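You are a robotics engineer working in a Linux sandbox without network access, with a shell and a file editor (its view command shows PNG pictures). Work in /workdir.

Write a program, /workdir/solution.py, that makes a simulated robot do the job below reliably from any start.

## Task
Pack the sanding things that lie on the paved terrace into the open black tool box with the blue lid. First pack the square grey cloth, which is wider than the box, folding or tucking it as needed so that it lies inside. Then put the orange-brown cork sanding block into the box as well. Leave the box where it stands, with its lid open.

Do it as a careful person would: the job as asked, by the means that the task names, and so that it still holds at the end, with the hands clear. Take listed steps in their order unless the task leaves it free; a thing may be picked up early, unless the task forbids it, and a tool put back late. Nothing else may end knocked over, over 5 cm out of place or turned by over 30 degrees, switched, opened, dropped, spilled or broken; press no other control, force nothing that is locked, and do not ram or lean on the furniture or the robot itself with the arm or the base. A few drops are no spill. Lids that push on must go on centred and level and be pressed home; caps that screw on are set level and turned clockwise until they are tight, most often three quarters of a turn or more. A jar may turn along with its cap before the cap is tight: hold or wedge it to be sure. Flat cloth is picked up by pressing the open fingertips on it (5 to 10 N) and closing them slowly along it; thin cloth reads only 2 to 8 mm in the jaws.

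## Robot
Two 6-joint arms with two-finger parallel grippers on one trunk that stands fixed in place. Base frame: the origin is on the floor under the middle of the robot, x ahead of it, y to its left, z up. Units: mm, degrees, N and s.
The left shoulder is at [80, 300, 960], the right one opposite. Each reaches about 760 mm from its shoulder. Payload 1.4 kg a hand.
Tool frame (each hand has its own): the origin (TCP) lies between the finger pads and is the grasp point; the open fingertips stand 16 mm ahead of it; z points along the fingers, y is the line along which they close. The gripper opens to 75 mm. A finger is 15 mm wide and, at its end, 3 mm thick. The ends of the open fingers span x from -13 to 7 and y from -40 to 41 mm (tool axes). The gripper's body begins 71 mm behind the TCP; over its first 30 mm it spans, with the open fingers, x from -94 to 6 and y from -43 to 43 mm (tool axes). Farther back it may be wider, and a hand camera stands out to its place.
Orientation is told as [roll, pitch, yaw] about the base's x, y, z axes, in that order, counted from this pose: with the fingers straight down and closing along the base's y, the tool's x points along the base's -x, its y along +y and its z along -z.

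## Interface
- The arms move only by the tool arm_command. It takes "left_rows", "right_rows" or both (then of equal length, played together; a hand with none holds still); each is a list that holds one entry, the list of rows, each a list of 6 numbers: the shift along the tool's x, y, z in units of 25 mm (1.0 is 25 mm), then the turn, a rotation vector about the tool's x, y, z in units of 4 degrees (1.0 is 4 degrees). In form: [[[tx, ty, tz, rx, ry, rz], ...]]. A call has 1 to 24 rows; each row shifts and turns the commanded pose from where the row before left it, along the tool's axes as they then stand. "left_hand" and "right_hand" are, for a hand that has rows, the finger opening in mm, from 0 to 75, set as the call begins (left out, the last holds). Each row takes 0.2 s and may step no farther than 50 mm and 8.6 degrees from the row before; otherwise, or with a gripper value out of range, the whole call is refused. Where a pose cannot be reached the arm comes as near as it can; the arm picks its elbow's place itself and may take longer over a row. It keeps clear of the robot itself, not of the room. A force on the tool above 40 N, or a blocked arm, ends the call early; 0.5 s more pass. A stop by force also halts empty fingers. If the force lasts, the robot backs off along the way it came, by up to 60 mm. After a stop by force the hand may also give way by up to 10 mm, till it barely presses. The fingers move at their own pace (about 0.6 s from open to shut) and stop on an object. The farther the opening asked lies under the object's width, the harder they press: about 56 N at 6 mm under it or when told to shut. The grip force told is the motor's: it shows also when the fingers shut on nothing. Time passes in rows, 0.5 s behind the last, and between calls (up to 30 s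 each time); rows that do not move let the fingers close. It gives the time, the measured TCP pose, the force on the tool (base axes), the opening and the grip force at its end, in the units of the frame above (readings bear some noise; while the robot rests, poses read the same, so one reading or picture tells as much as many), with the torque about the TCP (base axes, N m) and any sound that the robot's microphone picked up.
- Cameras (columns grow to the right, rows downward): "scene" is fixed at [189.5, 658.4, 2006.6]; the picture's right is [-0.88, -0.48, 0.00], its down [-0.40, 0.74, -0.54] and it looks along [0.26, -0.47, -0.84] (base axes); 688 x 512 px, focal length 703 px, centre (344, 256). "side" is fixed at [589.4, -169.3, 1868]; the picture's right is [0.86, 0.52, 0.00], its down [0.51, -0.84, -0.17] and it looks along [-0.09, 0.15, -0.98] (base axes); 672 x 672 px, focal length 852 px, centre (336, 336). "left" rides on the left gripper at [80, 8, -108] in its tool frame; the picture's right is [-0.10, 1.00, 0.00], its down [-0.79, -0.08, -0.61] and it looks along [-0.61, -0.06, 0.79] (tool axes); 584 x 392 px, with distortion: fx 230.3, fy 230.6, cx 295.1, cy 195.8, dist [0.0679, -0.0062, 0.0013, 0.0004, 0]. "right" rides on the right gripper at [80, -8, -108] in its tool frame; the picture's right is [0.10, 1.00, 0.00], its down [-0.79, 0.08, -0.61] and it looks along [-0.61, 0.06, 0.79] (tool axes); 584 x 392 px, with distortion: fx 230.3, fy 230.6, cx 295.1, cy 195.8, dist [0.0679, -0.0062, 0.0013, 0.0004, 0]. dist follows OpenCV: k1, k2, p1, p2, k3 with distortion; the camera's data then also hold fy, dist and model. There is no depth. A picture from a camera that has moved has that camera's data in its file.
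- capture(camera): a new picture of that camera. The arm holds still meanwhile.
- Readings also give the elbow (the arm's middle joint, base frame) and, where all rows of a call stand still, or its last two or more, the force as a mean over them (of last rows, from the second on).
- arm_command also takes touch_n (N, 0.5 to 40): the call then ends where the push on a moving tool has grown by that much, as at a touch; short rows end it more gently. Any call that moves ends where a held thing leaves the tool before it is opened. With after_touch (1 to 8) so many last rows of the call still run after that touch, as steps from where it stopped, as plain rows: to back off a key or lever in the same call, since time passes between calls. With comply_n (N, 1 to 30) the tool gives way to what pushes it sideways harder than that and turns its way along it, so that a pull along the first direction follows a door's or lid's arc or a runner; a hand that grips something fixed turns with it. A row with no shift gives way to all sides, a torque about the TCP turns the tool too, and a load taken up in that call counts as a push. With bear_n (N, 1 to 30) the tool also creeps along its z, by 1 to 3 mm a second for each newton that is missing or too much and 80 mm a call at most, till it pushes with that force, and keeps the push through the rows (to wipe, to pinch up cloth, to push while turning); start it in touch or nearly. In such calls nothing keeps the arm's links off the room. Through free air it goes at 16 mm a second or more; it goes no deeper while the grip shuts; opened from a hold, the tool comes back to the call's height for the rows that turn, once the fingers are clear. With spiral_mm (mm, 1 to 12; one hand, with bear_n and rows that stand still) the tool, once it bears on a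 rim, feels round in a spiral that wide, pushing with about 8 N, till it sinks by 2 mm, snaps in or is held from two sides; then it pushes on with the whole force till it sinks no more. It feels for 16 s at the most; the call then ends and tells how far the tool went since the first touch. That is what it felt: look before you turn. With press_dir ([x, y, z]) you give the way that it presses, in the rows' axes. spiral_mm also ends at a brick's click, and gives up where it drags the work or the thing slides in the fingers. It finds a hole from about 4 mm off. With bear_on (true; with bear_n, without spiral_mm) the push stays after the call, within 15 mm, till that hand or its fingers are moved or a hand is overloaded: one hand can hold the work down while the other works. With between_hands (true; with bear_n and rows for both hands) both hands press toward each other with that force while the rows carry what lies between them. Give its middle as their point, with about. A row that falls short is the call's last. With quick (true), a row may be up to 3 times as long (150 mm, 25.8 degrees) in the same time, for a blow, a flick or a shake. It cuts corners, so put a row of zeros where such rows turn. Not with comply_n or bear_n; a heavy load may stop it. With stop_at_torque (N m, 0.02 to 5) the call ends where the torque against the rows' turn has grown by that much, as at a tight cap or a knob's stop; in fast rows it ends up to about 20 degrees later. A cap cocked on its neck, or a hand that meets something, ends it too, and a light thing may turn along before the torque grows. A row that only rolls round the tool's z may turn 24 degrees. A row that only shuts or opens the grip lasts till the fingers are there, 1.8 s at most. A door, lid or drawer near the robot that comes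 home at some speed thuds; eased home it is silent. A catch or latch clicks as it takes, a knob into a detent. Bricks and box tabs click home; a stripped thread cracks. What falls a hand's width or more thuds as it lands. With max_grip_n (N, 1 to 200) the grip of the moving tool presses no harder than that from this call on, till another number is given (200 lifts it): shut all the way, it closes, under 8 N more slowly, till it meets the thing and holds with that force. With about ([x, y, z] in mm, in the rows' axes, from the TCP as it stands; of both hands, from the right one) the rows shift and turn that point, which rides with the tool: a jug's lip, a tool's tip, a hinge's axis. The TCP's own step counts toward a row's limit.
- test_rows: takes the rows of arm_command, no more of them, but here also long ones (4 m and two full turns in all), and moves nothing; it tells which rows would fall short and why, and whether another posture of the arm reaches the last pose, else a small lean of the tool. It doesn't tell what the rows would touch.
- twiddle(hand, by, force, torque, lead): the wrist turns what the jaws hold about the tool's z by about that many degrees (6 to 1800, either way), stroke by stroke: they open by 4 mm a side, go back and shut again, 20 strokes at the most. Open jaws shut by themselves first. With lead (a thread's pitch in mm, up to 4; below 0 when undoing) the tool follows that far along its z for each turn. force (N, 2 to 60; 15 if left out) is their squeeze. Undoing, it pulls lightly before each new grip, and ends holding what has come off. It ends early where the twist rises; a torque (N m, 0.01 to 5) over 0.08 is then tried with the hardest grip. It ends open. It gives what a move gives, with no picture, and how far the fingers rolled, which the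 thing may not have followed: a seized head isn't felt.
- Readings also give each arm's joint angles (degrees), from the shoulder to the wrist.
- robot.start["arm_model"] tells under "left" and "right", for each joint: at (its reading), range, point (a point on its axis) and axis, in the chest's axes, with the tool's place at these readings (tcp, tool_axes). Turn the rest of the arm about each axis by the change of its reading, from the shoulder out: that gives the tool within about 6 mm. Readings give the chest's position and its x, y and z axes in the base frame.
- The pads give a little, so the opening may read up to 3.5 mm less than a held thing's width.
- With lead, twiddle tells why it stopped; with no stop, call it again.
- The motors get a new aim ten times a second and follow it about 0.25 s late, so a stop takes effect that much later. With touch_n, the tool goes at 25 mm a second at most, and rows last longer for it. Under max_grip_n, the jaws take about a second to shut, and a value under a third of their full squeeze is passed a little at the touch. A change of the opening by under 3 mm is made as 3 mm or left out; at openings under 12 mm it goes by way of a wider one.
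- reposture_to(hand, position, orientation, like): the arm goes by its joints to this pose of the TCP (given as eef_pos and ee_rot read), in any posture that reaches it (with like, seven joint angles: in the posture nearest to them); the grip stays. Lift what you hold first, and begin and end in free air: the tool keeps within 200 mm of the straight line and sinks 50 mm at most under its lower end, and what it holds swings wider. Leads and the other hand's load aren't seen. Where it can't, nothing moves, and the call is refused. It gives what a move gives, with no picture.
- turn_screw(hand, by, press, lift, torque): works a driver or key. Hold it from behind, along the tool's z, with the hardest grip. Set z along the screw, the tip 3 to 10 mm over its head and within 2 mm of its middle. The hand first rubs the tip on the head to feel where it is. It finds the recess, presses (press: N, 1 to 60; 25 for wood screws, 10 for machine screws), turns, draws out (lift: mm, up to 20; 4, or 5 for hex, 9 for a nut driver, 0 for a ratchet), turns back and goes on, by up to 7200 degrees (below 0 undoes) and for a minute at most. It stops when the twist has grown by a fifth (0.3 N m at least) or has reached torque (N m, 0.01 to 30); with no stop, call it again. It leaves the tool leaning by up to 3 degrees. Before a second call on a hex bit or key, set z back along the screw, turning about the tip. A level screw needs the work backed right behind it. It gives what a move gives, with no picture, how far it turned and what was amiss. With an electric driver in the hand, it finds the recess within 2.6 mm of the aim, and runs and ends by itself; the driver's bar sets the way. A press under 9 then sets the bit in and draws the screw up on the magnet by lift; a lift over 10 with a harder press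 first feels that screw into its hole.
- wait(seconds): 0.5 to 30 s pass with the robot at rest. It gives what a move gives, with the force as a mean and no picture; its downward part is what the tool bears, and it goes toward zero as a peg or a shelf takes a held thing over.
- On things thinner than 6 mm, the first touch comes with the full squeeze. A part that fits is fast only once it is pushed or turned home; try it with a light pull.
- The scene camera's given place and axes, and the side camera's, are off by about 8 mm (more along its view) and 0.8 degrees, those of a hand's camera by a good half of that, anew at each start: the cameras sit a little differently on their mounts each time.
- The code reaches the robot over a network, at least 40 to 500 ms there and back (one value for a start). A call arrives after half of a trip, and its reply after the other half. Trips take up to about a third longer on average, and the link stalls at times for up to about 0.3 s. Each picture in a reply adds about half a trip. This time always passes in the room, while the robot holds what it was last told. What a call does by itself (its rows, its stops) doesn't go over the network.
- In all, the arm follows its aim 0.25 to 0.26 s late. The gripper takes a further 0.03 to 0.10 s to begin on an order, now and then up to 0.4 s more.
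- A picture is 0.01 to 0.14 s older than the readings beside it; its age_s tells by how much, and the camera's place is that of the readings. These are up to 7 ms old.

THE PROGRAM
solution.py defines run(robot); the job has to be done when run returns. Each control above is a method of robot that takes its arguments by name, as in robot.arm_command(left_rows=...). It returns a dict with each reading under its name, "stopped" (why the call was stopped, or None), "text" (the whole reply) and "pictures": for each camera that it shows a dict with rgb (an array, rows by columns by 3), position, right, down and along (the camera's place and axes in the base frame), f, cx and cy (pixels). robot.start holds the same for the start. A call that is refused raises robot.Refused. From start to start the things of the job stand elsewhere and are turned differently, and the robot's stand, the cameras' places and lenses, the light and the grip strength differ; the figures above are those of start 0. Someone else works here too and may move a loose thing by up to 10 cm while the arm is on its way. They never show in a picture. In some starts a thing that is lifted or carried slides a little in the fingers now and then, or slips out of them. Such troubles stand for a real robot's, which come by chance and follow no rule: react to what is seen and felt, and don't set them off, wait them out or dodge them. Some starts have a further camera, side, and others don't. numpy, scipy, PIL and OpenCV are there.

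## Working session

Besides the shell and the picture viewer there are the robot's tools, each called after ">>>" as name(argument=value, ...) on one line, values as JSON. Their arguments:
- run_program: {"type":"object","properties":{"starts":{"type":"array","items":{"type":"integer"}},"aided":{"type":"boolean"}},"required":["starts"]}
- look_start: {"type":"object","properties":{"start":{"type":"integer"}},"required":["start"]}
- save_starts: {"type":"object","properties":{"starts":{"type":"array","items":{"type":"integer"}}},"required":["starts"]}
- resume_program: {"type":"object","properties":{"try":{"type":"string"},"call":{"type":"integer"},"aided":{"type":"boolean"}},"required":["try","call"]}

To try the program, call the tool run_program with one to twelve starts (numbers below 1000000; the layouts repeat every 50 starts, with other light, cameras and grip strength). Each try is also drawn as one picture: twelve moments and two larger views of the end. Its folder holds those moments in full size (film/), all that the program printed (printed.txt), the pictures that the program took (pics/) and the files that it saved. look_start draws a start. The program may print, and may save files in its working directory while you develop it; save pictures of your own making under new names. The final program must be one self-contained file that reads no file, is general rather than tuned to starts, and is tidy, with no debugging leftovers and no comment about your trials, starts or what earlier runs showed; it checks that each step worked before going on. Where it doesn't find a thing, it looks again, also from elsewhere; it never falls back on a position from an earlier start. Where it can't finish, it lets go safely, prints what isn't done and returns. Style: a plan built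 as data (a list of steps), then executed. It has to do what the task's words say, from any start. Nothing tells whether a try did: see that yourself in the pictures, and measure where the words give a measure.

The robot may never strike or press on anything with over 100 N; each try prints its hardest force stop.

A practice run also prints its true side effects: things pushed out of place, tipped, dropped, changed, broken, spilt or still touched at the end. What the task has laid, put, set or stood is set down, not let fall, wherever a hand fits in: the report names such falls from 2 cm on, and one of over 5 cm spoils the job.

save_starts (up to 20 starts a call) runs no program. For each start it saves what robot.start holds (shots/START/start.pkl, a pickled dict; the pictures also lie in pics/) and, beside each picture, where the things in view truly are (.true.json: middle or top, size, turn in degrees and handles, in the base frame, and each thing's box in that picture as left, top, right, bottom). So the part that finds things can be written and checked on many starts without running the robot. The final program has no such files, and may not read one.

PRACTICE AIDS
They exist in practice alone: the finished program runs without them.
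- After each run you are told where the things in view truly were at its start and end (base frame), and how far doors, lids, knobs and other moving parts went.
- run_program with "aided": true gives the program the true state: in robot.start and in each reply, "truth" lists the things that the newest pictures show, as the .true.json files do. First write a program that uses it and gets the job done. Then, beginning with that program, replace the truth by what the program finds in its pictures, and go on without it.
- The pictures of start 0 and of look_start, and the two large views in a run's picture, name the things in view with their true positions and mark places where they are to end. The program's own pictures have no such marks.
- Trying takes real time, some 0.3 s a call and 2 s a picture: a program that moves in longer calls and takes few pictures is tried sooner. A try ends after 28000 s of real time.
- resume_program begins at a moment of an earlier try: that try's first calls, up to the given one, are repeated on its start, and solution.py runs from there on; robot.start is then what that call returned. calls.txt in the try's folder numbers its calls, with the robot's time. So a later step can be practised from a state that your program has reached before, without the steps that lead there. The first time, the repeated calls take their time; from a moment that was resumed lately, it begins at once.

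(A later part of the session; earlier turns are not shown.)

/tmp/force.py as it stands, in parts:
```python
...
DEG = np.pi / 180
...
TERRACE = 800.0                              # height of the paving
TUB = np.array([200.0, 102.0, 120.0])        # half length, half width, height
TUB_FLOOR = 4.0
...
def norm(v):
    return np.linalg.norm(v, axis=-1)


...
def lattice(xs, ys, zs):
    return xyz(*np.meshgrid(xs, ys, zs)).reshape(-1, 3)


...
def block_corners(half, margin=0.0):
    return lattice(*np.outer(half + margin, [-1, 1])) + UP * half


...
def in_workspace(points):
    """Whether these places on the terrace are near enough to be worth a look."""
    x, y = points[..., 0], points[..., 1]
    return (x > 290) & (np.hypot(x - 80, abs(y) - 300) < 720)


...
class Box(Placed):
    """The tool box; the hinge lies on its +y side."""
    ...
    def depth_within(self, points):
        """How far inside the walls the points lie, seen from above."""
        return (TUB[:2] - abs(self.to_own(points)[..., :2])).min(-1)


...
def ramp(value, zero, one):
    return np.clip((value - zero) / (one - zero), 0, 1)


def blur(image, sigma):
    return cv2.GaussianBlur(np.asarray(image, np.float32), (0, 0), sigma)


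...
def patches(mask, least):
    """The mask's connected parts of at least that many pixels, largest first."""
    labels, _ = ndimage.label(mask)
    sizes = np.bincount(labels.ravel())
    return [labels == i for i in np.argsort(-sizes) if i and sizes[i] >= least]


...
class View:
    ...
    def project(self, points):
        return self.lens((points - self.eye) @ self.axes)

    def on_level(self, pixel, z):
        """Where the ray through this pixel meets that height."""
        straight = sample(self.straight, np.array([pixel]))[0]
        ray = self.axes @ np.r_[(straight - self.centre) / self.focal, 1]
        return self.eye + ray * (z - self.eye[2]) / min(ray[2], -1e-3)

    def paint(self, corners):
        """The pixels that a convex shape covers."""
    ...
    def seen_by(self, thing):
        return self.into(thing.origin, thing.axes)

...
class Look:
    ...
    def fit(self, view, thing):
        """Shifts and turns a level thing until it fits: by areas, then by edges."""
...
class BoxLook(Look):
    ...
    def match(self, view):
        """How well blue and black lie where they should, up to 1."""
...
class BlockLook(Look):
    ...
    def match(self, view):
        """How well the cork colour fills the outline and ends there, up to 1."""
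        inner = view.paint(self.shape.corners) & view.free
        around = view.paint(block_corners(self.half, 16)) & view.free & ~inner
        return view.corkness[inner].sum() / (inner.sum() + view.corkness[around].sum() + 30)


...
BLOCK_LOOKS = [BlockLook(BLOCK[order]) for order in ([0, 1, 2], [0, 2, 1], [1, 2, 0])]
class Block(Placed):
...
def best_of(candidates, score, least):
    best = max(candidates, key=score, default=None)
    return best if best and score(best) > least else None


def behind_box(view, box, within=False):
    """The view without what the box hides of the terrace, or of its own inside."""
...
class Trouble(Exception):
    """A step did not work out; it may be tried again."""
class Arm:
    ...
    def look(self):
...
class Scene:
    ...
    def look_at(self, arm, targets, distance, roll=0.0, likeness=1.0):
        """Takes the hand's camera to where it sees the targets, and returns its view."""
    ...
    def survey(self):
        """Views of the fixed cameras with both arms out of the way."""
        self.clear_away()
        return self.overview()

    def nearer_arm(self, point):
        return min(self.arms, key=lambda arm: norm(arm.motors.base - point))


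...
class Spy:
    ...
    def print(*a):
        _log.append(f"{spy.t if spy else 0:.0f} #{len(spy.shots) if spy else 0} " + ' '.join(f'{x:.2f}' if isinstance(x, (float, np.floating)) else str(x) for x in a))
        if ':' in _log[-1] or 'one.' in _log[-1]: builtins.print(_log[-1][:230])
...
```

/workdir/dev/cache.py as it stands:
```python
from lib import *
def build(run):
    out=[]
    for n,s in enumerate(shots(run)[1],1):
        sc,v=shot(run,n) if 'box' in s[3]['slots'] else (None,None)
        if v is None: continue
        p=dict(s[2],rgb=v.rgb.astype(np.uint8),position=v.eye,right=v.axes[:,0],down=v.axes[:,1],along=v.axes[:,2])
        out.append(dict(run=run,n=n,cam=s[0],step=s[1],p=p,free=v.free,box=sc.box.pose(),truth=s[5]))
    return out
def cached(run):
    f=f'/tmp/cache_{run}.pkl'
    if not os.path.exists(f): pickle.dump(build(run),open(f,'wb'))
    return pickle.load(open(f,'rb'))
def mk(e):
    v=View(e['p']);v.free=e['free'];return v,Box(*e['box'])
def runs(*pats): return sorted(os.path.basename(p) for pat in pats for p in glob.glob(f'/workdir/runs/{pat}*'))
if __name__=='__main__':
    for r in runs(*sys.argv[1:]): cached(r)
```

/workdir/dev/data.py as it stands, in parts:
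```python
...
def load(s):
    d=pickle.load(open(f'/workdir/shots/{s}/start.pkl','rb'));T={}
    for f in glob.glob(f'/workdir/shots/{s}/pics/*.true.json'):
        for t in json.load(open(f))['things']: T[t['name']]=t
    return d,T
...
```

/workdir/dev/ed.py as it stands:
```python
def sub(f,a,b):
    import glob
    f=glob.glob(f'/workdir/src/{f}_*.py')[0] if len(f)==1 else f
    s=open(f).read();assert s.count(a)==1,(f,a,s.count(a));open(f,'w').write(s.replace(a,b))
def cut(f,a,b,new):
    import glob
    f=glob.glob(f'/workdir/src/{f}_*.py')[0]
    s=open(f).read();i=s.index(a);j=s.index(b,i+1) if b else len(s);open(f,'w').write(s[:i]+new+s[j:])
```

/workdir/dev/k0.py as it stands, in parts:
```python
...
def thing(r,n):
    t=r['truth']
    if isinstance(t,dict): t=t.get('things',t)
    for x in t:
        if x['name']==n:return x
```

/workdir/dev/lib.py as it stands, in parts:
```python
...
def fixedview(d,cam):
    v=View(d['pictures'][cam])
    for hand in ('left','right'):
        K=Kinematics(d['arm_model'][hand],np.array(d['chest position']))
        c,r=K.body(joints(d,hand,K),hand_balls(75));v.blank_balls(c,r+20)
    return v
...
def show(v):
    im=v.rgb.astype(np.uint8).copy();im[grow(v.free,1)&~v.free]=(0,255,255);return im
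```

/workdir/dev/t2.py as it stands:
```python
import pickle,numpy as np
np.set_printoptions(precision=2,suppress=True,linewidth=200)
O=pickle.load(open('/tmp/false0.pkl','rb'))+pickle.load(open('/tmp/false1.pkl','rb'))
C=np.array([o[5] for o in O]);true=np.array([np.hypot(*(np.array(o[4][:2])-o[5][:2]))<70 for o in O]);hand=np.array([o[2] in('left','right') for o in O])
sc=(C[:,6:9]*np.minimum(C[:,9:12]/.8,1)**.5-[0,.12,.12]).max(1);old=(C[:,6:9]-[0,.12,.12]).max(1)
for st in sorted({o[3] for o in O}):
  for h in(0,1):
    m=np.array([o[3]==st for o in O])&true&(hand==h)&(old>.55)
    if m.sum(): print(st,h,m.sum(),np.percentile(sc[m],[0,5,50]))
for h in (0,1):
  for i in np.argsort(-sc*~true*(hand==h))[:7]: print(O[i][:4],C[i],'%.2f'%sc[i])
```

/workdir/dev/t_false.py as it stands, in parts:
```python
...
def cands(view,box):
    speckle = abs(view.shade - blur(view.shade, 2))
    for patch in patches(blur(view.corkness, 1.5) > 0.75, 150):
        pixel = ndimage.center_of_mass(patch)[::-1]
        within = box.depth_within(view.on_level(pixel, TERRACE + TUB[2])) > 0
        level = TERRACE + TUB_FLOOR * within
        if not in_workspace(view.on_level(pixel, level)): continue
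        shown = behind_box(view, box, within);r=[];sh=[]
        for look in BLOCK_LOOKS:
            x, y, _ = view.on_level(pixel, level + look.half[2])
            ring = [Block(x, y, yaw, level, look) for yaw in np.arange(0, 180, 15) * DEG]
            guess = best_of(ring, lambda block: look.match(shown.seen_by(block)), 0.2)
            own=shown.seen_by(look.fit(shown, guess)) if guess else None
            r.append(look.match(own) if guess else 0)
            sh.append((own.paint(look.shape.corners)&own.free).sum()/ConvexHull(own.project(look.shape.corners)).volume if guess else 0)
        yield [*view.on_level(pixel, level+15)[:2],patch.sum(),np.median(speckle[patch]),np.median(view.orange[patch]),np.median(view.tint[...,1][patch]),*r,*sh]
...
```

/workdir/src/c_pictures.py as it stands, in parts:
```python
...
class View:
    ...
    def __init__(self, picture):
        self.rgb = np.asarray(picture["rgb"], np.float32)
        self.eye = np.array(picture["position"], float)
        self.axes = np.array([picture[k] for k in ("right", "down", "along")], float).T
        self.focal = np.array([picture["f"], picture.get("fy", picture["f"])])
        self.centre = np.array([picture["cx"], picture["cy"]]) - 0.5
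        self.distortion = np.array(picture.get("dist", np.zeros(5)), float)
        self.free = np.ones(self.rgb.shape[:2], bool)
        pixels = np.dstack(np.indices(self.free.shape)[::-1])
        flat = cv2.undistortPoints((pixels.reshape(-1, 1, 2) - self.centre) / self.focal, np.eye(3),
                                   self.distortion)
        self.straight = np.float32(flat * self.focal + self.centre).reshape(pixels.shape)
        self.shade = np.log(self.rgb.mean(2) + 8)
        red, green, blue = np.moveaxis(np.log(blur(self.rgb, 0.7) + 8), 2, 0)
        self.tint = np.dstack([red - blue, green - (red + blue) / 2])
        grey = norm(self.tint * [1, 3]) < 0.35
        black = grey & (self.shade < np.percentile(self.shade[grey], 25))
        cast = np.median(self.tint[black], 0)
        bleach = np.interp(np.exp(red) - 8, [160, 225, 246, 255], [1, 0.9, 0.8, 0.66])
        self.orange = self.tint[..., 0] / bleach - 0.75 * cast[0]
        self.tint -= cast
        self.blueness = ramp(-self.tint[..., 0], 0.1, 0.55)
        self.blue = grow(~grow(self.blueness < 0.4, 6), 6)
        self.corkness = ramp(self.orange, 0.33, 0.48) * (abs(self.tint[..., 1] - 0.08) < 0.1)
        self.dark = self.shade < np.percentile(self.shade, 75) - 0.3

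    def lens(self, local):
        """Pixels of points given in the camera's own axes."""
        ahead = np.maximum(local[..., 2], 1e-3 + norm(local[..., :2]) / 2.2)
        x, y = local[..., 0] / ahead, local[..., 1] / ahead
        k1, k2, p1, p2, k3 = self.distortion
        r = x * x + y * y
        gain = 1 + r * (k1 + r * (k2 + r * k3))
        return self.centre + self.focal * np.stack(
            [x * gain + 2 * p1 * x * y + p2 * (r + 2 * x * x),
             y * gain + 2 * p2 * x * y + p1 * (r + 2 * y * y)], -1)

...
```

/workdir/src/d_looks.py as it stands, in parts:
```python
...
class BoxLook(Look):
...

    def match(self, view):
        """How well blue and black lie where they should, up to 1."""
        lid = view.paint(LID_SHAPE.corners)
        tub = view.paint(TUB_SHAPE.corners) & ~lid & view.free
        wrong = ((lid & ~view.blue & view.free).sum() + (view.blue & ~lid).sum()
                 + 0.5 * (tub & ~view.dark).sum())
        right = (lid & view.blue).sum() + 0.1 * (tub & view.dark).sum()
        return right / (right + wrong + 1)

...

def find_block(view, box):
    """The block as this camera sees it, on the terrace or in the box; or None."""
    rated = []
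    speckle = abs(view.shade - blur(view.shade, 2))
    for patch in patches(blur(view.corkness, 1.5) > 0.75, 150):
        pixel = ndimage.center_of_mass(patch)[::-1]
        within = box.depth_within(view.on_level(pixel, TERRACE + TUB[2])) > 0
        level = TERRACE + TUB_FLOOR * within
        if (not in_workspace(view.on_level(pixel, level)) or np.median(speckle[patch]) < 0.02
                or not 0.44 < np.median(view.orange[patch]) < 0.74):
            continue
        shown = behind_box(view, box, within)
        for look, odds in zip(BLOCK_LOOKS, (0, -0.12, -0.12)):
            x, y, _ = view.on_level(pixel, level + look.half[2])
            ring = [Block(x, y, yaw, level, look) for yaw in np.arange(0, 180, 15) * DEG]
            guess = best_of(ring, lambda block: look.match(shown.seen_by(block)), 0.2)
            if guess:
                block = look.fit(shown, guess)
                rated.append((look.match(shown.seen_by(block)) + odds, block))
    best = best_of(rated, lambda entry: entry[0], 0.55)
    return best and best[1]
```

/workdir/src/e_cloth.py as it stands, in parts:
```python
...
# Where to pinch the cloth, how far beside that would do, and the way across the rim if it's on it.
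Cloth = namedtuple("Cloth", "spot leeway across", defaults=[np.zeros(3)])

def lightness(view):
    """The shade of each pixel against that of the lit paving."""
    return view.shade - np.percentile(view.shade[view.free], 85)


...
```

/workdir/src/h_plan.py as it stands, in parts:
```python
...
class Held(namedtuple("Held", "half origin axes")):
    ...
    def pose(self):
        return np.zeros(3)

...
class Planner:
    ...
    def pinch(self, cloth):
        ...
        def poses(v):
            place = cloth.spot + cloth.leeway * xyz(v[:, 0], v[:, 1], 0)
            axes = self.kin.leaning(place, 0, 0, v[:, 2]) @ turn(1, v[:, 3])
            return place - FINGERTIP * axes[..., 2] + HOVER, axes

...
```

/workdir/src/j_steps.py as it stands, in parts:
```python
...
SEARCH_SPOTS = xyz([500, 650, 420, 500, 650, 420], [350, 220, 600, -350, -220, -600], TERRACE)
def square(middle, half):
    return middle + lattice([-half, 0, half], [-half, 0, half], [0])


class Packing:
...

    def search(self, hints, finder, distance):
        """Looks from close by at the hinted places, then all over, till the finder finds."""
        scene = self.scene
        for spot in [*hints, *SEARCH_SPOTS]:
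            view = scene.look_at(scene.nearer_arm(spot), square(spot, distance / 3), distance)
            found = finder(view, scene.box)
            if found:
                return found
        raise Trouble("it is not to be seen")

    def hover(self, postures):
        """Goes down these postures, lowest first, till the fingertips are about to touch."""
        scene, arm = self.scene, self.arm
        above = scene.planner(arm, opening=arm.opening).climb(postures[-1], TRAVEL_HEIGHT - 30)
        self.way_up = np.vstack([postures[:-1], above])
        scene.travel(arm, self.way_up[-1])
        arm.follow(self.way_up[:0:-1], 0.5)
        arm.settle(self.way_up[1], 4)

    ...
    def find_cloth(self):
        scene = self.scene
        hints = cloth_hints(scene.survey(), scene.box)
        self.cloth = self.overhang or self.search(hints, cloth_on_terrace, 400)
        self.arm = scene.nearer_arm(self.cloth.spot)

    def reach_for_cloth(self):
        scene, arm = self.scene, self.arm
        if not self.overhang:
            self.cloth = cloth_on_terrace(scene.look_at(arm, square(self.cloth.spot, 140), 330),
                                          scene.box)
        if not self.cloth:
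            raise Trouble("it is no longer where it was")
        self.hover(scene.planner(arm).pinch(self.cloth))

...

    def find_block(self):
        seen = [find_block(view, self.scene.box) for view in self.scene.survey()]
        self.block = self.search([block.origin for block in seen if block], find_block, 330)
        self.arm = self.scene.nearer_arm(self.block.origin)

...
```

```bash
cd /workdir/dev && python - <<'EOF'
s=open('t_false.py').read()
s=s.replace(";sh=[]",";sh=[];iso=[]").replace("""            sh.append(""","""            iso.append((own.corkness*own.free)[own.paint(block_corners(look.half,70))&~own.paint(block_corners(look.half,16))].sum()/((own.paint(look.shape.corners)&own.free).sum()+1) if guess else 0)
            sh.append(""").replace(",*sh]",",*sh,*iso]")
open('t_false.py','w').write(s)
EOF
(OMP_NUM_THREADS=1 python t_false.py 0 & OMP_NUM_THREADS=1 python t_false.py 1; wait) 2>&1 | tail
sed -i 's|^sc=(C\[:,6:9\]\*|sc=(C[:,6:9]/(1+C[:,12:15])*|' t2.py; python t2.py | cut -c1-210
cat > t1.py <<'EOF'
from cache import *
ims=[]
for r,n in(('018_start116',11),('018_start106',11),('018_start118',18),('018_start123',22)):
    e=[e for e in cached(r) if e['n']==n][0];v,box=mk(e);u=v.project(np.array([765,400,830.])).astype(int)
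    for im in (show(behind_box(v,box)),np.dstack([v.corkness*255]*3).astype(np.uint8)):
        ims.append(cv2.resize(np.pad(im,((100,100),(100,100),(0,0)))[u[1]+20:u[1]+180,u[0]+20:u[0]+180],(280,280)))
cv2.imwrite('/workdir/pics/a.jpg',np.vstack([np.hstack(ims[i::2]) for i in range(2)])[...,::-1])
EOF
rm -f ../pics/a.jpg; python t1.py
```

```text
calibrate the arm for the block 1 47 [0.26 0.37 0.79]
calibrate the arm for the cloth 1 47 [0.28 0.4  0.72]
choose a grip on the block 1 1 [0.84 0.84 0.84]
find the block 0 95 [0.37 0.82 0.89]
find the block 1 69 [0.56 0.69 0.83]
grip the block 1 147 [0.37 0.73 0.9 ]
look at the packed box 1 40 [0.22 0.52 0.89]
look for the cloth in the box 1 16 [0.3  0.4  0.78]
reach for the block 1 56 [0.65 0.76 0.86]
slide the block into easy reach 1 1 [0.85 0.85 0.85]
start 0 98 [0.04 0.33 0.83]
('49', 0, 'scene', 'start') [657.22 539.96 179.     0.02   0.57   0.09   0.71   0.46   0.49   0.78   0.98   0.86   0.14   0.73   0.47] 0.62
('49', 0, 'scene', 'start') [ 742.24  427.34 2548.      0.06    0.65    0.1     0.71    0.71    0.57    0.79    0.93    0.54    0.14    0.08    0.47] 0.62
('019_start131', 14, 'side', 'find the block') [ 771.01  383.01 1367.      0.05    0.66    0.09    0.79    0.79    0.67    0.48    0.57    0.62    0.      0.      0.06] 0.61
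('019_start131', 22, 'side', 'find the block') [ 771.94  382.   1366.      0.05    0.66    0.09    0.79    0.79    0.67    0.48    0.57    0.61    0.      0.      0.06] 0.61
('018_start122', 14, 'side', 'find the block') [ 758.43  335.95 1116.      0.08    0.67    0.09    0.91    0.92    0.92    0.35    0.32    0.36    0.      0.      0.  ] 0.60
('43', 0, 'side', 'start') [ 760.38  377.17 1359.      0.06    0.61    0.08    0.81    0.8     0.68    0.43    0.55    0.54    0.      0.      0.1 ] 0.59
('018_start110', 14, 'side', 'find the block') [748.02 484.02 422.     0.01   0.54   0.08   0.68   0.42   0.43   0.87   0.7    0.78   0.22   0.84   0.91] 0.55
('018_start118', 18, 'right', 'calibrate the arm for the block') [773.56 353.55 293.     0.06   0.64   0.09   0.75   0.71   0.75   0.71   0.57   0.54   0.     0.     0.07] 0.70
('018_start122', 18, 'right', 'calibrate the arm for the block') [770.68 355.77 288.     0.1    0.64   0.08   0.74   0.36   0.63   0.71   0.74   0.62   0.     0.14   0.06] 0.69
('018_start106', 11, 'left', 'look for the cloth in the box') [ 750.93  442.92 2880.      0.04    0.66    0.1     0.73    0.83    0.61    0.99    0.97    0.68    0.12    0.06    0.23] 0.66
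('018_start110', 18, 'right', 'calibrate the arm for the block') [772.87 404.56 313.     0.06   0.63   0.09   0.68   0.71   0.54   0.64   0.5    0.6    0.2    0.28   0.25] 0.50
('018_start8', 26, 'right', 'grip the block') [ 762.52 -307.37  162.      0.03    0.46    0.06    0.      0.59    0.63    0.      1.      0.82    0.      0.15    0.02] 0.50
('018_start116', 11, 'left', 'look for the cloth in the box') [ 766.48  378.59 2290.      0.05    0.65    0.09    0.76    0.7     0.6     1.05    1.04    0.46    0.52    0.42    1.57] 0.50
('020_start124', 19, 'right', 'grip the block') [ 712.8  -368.22  331.      0.05    0.52    0.07    0.22    0.      0.61    0.7     0.      0.83    2.05    0.      0.  ] 0.49
```

View /workdir/pics/a.jpg

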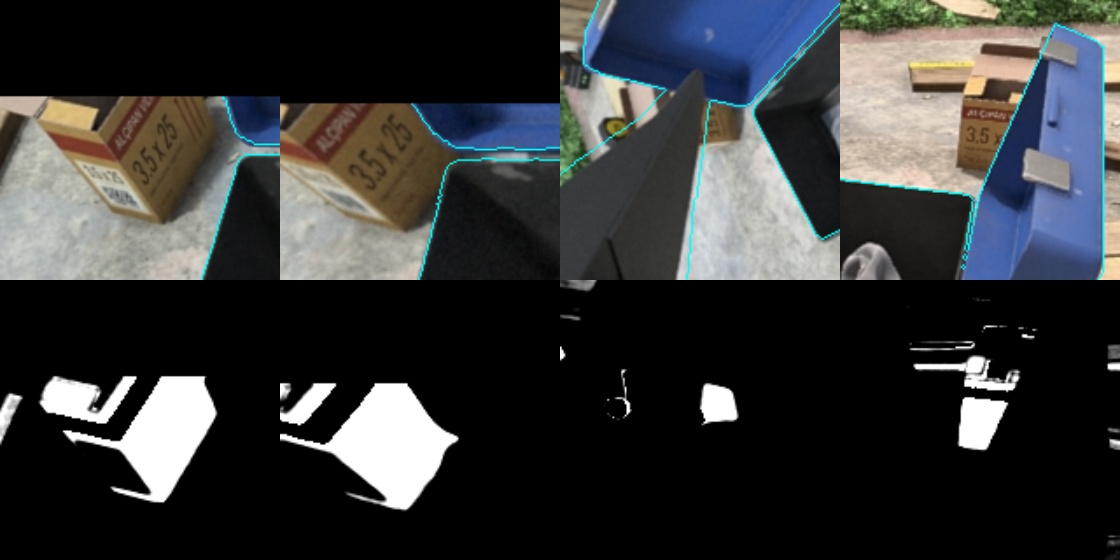

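```bash
cd /workdir/dev && cat > e3.py <<'EOF'
from ed import *
sub('d','''    def match(self, view):
        """How well the cork colour fills the outline and ends there, up to 1."""
        inner = view.paint(self.shape.corners) & view.free
        around = view.paint(block_corners(self.half, 16)) & view.free & ~inner
        return view.corkness[inner].sum() / (inner.sum() + view.corkness[around].sum() + 30)
''','''    def match(self, view, margin=16):
        """How well the cork colour fills the outline and ends there, up to 1."""
        inner = view.paint(self.shape.corners) & view.free
        around = view.paint(block_corners(self.half, margin)) & view.free & ~inner
        return view.corkness[inner].sum() / (inner.sum() + view.corkness[around].sum() + 30)

    def credit(self, view):
        """The match, but less for what is half hidden or is part of a larger brown thing."""
        whole = ConvexHull(view.project(self.shape.corners)).volume
        shown = (view.paint(self.shape.corners) & view.free).sum() / whole
        return self.match(view, 70) * np.sqrt(ramp(shown, 0, 0.8))
''')
sub('d','''    speckle = abs(view.shade - blur(view.shade, 2))
''','')
sub('d','''        if (not in_workspace(view.on_level(pixel, level)) or np.median(speckle[patch]) < 0.02
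                or not 0.44 < np.median(view.orange[patch]) < 0.74):
''','''        if not in_workspace(view.on_level(pixel, level)) or np.median(view.orange[patch]) > 0.9:
''')
sub('d','rated.append((look.match(shown','rated.append((look.credit(shown')
sub('d','entry[0], 0.55)','entry[0], 0.52)')
sub('e','"spot leeway across"','"origin leeway across"')
sub('h','cloth.spot','cloth.origin')
sub('j','nearer_arm(self.cloth.spot)','nearer_arm(self.cloth.origin)')
sub('j','square(self.cloth.spot, 140)','square(self.cloth.origin, 140)')
cut('j','    def search(','    def hover(','''    def search(self, hints, finder, distance):
        """Looks from close by at the hinted places, then all over; a stray find is looked at too."""
        scene = self.scene

        def find_at(spot):
            view = scene.look_at(scene.nearer_arm(spot), square(spot, distance / 3), distance)
            return finder(view, scene.box)

        for spot in [*hints, *SEARCH_SPOTS]:
            found = find_at(spot)
            if found and norm(found.origin - spot) > 80:
                found = find_at(found.origin)
            if found:
                return found
        raise Trouble("it is not to be seen")

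''')
sub('j','''        seen = [find_block(view, self.scene.box) for view in self.scene.survey()]
''','''        seen = [find_block(view, self.scene.box) for view in self.scene.survey()] + [self.block]
''')
EOF
python e3.py; cat >> t2.py <<'EOF'
print()
for i in np.where(true&hand&(old>.55)&(sc<.68))[0]:
    if 'calib' not in O[i][3] and 'look' not in O[i][3]: print(O[i][:4],C[i,6:],'%.2f'%sc[i])
EOF
python t2.py | tail -12 | cut -c1-170
```

```text
('020_start124', 19, 'right', 'grip the block') [ 712.8  -368.22  331.      0.05    0.52    0.07    0.22    0.      0.61    0.7     0.      0.83    2.05    0.      0.  ] 

('018_start109', 21, 'right', 'grip the block') [0.94 0.9  0.47 0.24 0.18 0.71 0.04 0.04 0.  ] 0.50
('018_start118', 21, 'right', 'grip the block') [0.92 0.88 0.44 0.14 0.17 0.52 0.03 0.04 0.01] 0.37
('019_start127', 16, 'right', 'find the block') [0.66 0.51 0.53 1.04 1.06 1.04 0.01 0.06 0.01] 0.65
('020_start105', 47, 'right', 'grip the block') [0.65 0.6  0.   0.82 0.99 0.   0.03 0.08 0.  ] 0.62
('020_start113', 11, 'right', 'find the block') [0.61 0.61 0.43 1.04 1.03 1.03 0.01 0.01 0.01] 0.61
('020_start113', 11, 'right', 'find the block') [0.61 0.6  0.42 1.04 1.03 1.03 0.01 0.01 0.01] 0.61
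('020_start124', 17, 'right', 'grip the block') [0.91 0.78 0.89 0.46 0.31 0.36 0.07 0.09 0.05] 0.64
('020_start148', 11, 'right', 'find the block') [0.57 0.47 0.44 1.04 1.05 1.04 0.01 0.04 0.01] 0.56
('020_start148', 14, 'right', 'reach for the block') [0.66 0.52 0.45 1.03 1.03 1.03 0.02 0.05 0.01] 0.65
('020_start148', 14, 'right', 'reach for the block') [0.66 0.52 0.46 1.03 1.02 0.98 0.02 0.05 0.02] 0.65
```

```bash
cd /workdir/dev && cat > t1.py <<'EOF'
from cache import *
ims=[]
for r,n in(('019_start127',16),('020_start113',11),('020_start148',11),('020_start148',14)):
    e=[e for e in cached(r) if e['n']==n][0];v,box=mk(e);t=e['truth']['sanding block'];u=v.project(t[:3]).astype(int)
    b=Block(*t[:2],t[3]*DEG,800,BLOCK_LOOKS[0]);m=v.seen_by(b).paint(lattice([-48,48],[-25,25],[30]))
    print(np.median(v.rgb[m],0),np.percentile(v.orange[m],[10,50,90])*100,np.median(v.tint[m],0)*100)
    for im in (show(behind_box(v,box)),np.dstack([v.corkness*255]*3).astype(np.uint8),np.dstack([ramp(v.orange,0,.7)*255]*3).astype(np.uint8)):
        ims.append(cv2.resize(np.pad(im,((100,100),(100,100),(0,0)))[u[1]+10:u[1]+190,u[0]+10:u[0]+190],(280,280)))
cv2.imwrite('/workdir/pics/a.jpg',np.vstack([np.hstack(ims[i::3]) for i in range(3)])[...,::-1])
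EOF
rm -f ../pics/a.jpg; python t1.py
```

```text
[228. 195. 145.] [39.2 44.2 49.1] [37.   6.3]
[198. 189. 172.] [ 2.   3.3 45.3] [2.  1.3]
[210. 178. 132.] [36.2 41.8 46.6] [35.9  6.3]
[211. 177. 130.] [37.4 43.3 49.3] [37.1  6.3]
```

View /workdir/pics/a.jpg

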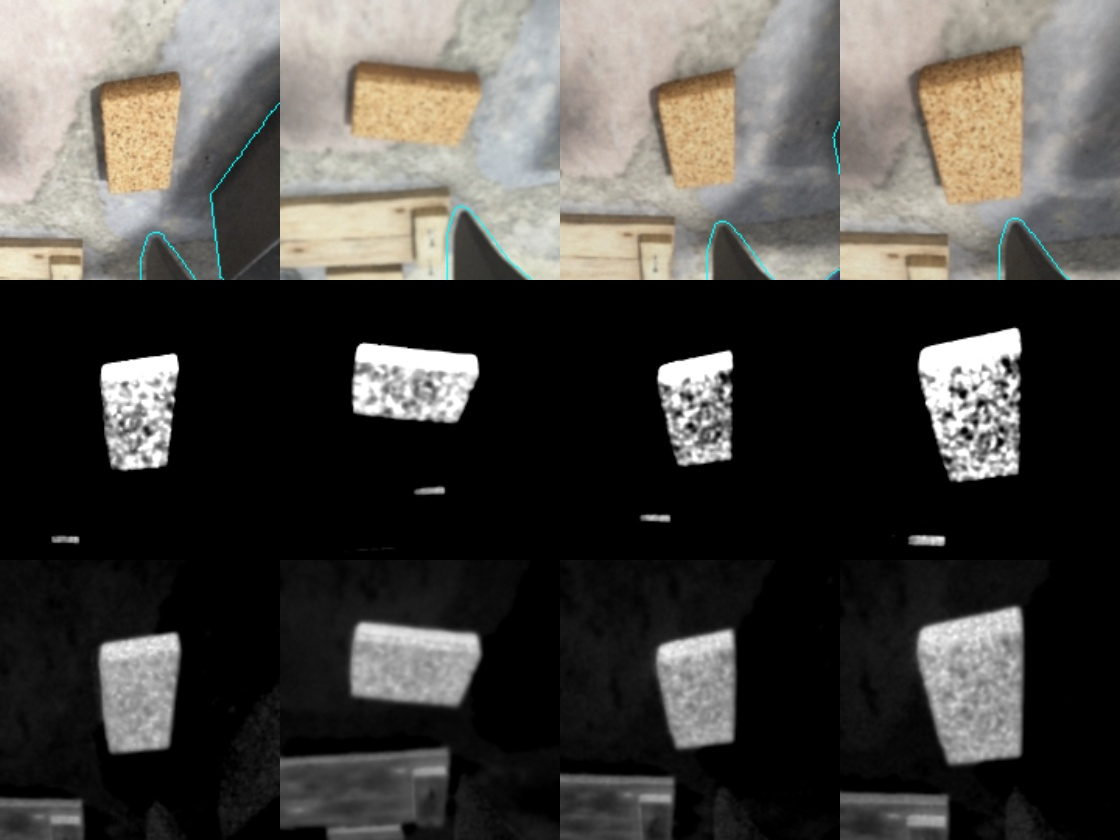

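```bash
cd /workdir/dev && cat > t3.py <<'EOF'
from cache import *
out=[]
for run in runs('015','018','019','020','022','023','025'):
    s=int(run.split('start')[1])%50;rag=load(s)[1]['rag']['centre'];pk=np.array([rag[0]+160,rag[1]-860,818.]);row=[]
    for e in cached(run):
        if e['cam']!='right' or e['step'] not in('find the block','reach for the block','choose a grip on the block','grip the block','slide the block into easy reach'): continue
        v,box=mk(e);t=e['truth']['sanding block'];b=Block(*t[:2],t[3]*DEG,800,BLOCK_LOOKS[0]);m=v.seen_by(b).paint(lattice([-42,42],[-20,20],[30]))&v.free
        p=v.paint(pk+lattice([-28,28],[-70,70],[0]))&v.free
        if m.sum()<200 or np.percentile(v.orange[m],15)<.2: continue
        row.append((np.median(v.orange[m]),np.median(v.orange[p]) if p.sum()>100 else np.nan,np.median(lightness(v)[m]),np.median(lightness(v)[p]) if p.sum()>100 else np.nan))
    out+=row
o=np.array(out);np.set_printoptions(precision=2);print(len(o));print(np.nanpercentile(o,[0,1,5,50,95,99,100],axis=0).T)
print(o[np.argsort(o[:,0])[:10]].T);print(o[np.argsort(-np.nan_to_num(o[:,1]))[:10]].T)
EOF
python t3.py
```

```text
383
[[ 0.42  0.46  0.49  0.56  0.65  0.69  0.7 ]
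 [ 0.12  0.14  0.17  0.25  0.33  0.35  0.37]
 [-0.87 -0.76 -0.63 -0.15 -0.06 -0.04 -0.02]
 [-0.51 -0.4  -0.2   0.07  0.15  0.21  0.22]]
[[ 0.42  0.43  0.44  0.46  0.46  0.46  0.47  0.47  0.47  0.47]
 [ 0.13  0.13  0.14  0.22  0.14  0.18  0.18  0.22  0.17  0.22]
 [-0.1  -0.1  -0.11 -0.73 -0.12 -0.07 -0.09 -0.63 -0.07 -0.63]
 [ 0.06  0.06  0.04  0.1   0.04  0.1   0.06 -0.1   0.07 -0.13]]
[[ 0.7   0.59  0.62  0.62  0.69  0.6   0.64  0.69  0.69  0.68]
 [ 0.37  0.36  0.36  0.35  0.35  0.35  0.35  0.35  0.35  0.35]
 [-0.15 -0.15 -0.07 -0.08 -0.19 -0.15 -0.25 -0.19 -0.16 -0.16]
 [ 0.    0.1   0.11  0.11  0.    0.1  -0.01  0.   -0.01 -0.  ]]
```

```bash
cd /workdir/dev && cat > e4.py <<'EOF'
from ed import *
sub('c','''        self.corkness = ramp(self.orange, 0.33, 0.48) * (abs(self.tint[..., 1] - 0.08) < 0.1)
''','''        self.corkness = self.like_cork(0.56)
''')
sub('c','''    def lens(self''','''    def like_cork(self, tone):
        """How much each pixel has the colour of cork that looks this orange, from 0 to 1."""
        return ramp(self.orange / tone, 0.59, 0.84) * (abs(self.tint[..., 1] - 0.07) < 0.11)

    def lens(self''')
cut('d','def find_block(',None,'''def find_block(view, box):
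    """The block as this camera sees it, on the terrace or in the box; or None."""
    rated, cork = [], blur(view.corkness, 1.5)
    for patch in patches(cork > 0.75, 150) + patches(cork > 0.25, 300):
        pixel, tone = ndimage.center_of_mass(patch)[::-1], np.median(view.orange[patch])
        within = box.depth_within(view.on_level(pixel, TERRACE + TUB[2])) > 0
        level = TERRACE + TUB_FLOOR * within
        if not in_workspace(view.on_level(pixel, level)) or not 0.4 < tone < 0.9:
            continue
        shown = behind_box(view, box, within)
        shown.corkness = view.like_cork(min(tone, 0.6))
        for look, odds in zip(BLOCK_LOOKS, (0, -0.12, -0.12)):
            x, y, _ = view.on_level(pixel, level + look.half[2])
            ring = [Block(x, y, yaw, level, look) for yaw in np.arange(0, 180, 15) * DEG]
            guess = best_of(ring, lambda block: look.match(shown.seen_by(block)), 0.2)
            if guess:
                block = look.fit(shown, guess)
                rated.append((look.credit(shown.seen_by(block)) + odds, block))
    find_block.dbg = rated  #DBG
    best = best_of(rated, lambda entry: entry[0], 0.55)
    return best and best[1]


''')
EOF
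python e4.py; cat > t_block.py <<'EOF'
from cache import *
out=[];k=int(sys.argv[1])
def do(key,v,box,t):
    t0=time.process_time();find_block(v,box);out.append((key,t,[(r,*b.pose(),b.half[2]) for r,b in find_block.dbg],time.process_time()-t0))
for s in ALL[k::2]:
    d,T=load(s);b=T['tool box'];box=Box(*b['centre'][:2],b['yaw']*DEG)
    for cam in ('side','scene'):
        if cam in d['pictures']: do((str(s),0,cam,'start'),fixedview(d,cam),box,T['sanding block']['centre'])
for run in runs(*sys.argv[2:])[k::2]:
    for e in cached(run):
        if e['cam'] in('side','scene') and e['step']!='find the block': continue
        if e['step'].split()[0] not in('find','reach','grip','choose'): continue
        do((run,e['n'],e['cam'],e['step']),*mk(e),e['truth']['sanding block'][:3])
pickle.dump(out,open(f'/tmp/blk{k}.pkl','wb'))
EOF
cat > t2.py <<'EOF'
import pickle,numpy as np
np.set_printoptions(precision=2,suppress=True,linewidth=200)
O=pickle.load(open('/tmp/blk0.pkl','rb'))+pickle.load(open('/tmp/blk1.pkl','rb'))
def best(o,tr): return max([c for c in o[2] if (np.hypot(c[1]-o[1][0],c[2]-o[1][1])<105)==tr]+[(0,0,0,0,0)])
T=np.array([best(o,True) for o in O]);F=np.array([best(o,False) for o in O]);hand=np.array([o[0][2] in('left','right') for o in O])
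print('time',np.percentile([o[3] for o in O],[50,100]))
for st in sorted({o[0][3] for o in O}):
  for h in(0,1):
    m=np.array([o[0][3]==st for o in O])&(hand==h)
    if m.sum(): print(st,h,m.sum(),np.percentile(T[m,0],[0,5,20,50]),'false',np.percentile(F[m,0],[90,100]))
for i in np.argsort(-F[:,0]*hand)[:5]: print('F',O[i][0],F[i],T[i,0])
for i in np.where((T[:,0]<.72)|(T[:,4]!=15))[0]:
    if O[i][0][2]=='right' and 'block' in O[i][0][3] and O[i][0][0]!='025_start24': print(O[i][0],T[i],O[i][1])
print([(o[0][1],round(t,2)) for o,t in zip(O,T[:,0].tolist()) if o[0][0]=='025_start24' and o[0][1]<26])
EOF
(OMP_NUM_THREADS=1 python t_block.py 0 018 019 020 025 & OMP_NUM_THREADS=1 python t_block.py 1 018 019 020 025; wait) 2>&1 | tail; python t2.py
```

```text
time [0.63 1.93]
choose a grip on the block 1 5 [0.82 0.82 0.84 0.84] false [0.06 0.09]
find the block 0 107 [0.39 0.63 0.84 0.9 ] false [0.48 0.61]
find the block 1 88 [0.   0.   0.77 0.83] false [0. 0.]
find the cloth 1 37 [0. 0. 0. 0.] false [0.   0.32]
grip the block 1 158 [0.38 0.78 0.85 0.91] false [0.27 0.47]
reach for the block 1 55 [0.83 0.83 0.84 0.86] false [0.   0.21]
reach for the cloth 1 35 [0. 0. 0. 0.] false [0. 0.]
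start 0 98 [0.   0.32 0.64 0.83] false [0.49 0.64]
F ('019_start136', 32, 'right', 'grip the block') [   0.47  693.1  -349.21    1.57   55.  ] 0.7670431066182918
F ('019_start125', 21, 'right', 'grip the block') [   0.47  786.28 -360.55    0.03   15.  ] 0.882077526586141
F ('019_start136', 31, 'right', 'grip the block') [   0.46  693.33 -350.11    1.11   55.  ] 0.7770496537351305
F ('018_start122', 22, 'right', 'grip the block') [   0.45  709.33 -437.9     1.58   15.  ] 0.8246160376335432
F ('018_start122', 21, 'right', 'grip the block') [   0.41  732.1  -413.76    0.     15.  ] 0.807384157565822
('019_start137', 21, 'right', 'grip the block') [   0.71  457.92 -303.92    0.36   15.  ] [ 475. -301.  815.]
('020_start124', 17, 'right', 'grip the block') [   0.65  595.48 -263.36    2.14   15.  ] [ 595. -263.  815.]
('018_start109', 21, 'right', 'grip the block') [   0.5   543.18 -298.68    2.21   15.  ] [ 545. -299.  815.]
('018_start118', 21, 'right', 'grip the block') [   0.38  548.4  -318.05    0.22   15.  ] [ 550. -319.  815.]
[(3, 0.92), (4, 0.86), (5, 0.78), (9, 0.84), (11, 0.87), (12, 0.95), (13, 0.96), (17, 0.91), (18, 0.49), (19, 0.86), (20, 0.0), (21, 0.0), (22, 0.0), (23, 0.34), (24, 0.82), (25, 0.79)]
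```

```bash
cd /workdir && cat mk.sh && ./mk.sh && wc -l src/*.py solution.py && python -c "import solution"
```

```text
#!/bin/bash
# mk.sh dev|noside|final
cd /workdir
case $1 in
 final) cat src/*.py | grep -v '#DBG' > solution.py;;
 noside) (cat src/*.py dev/spy.py; echo NOSIDE=True) > solution.py;;
 *) (cat src/*.py dev/spy.py; echo NOSIDE=False) > solution.py;;
esac
[ -n "$2" ] && cat $2 >> solution.py
python -c "import solution"
   183 src/a_geometry.py
   130 src/b_kinematics.py
   194 src/c_pictures.py
   179 src/d_looks.py
   126 src/e_cloth.py
    40 src/f_belief.py
   147 src/g_arm.py
   291 src/h_plan.py
    99 src/i_scene.py
   331 src/j_steps.py
  1764 solution.py
  3484 total
```

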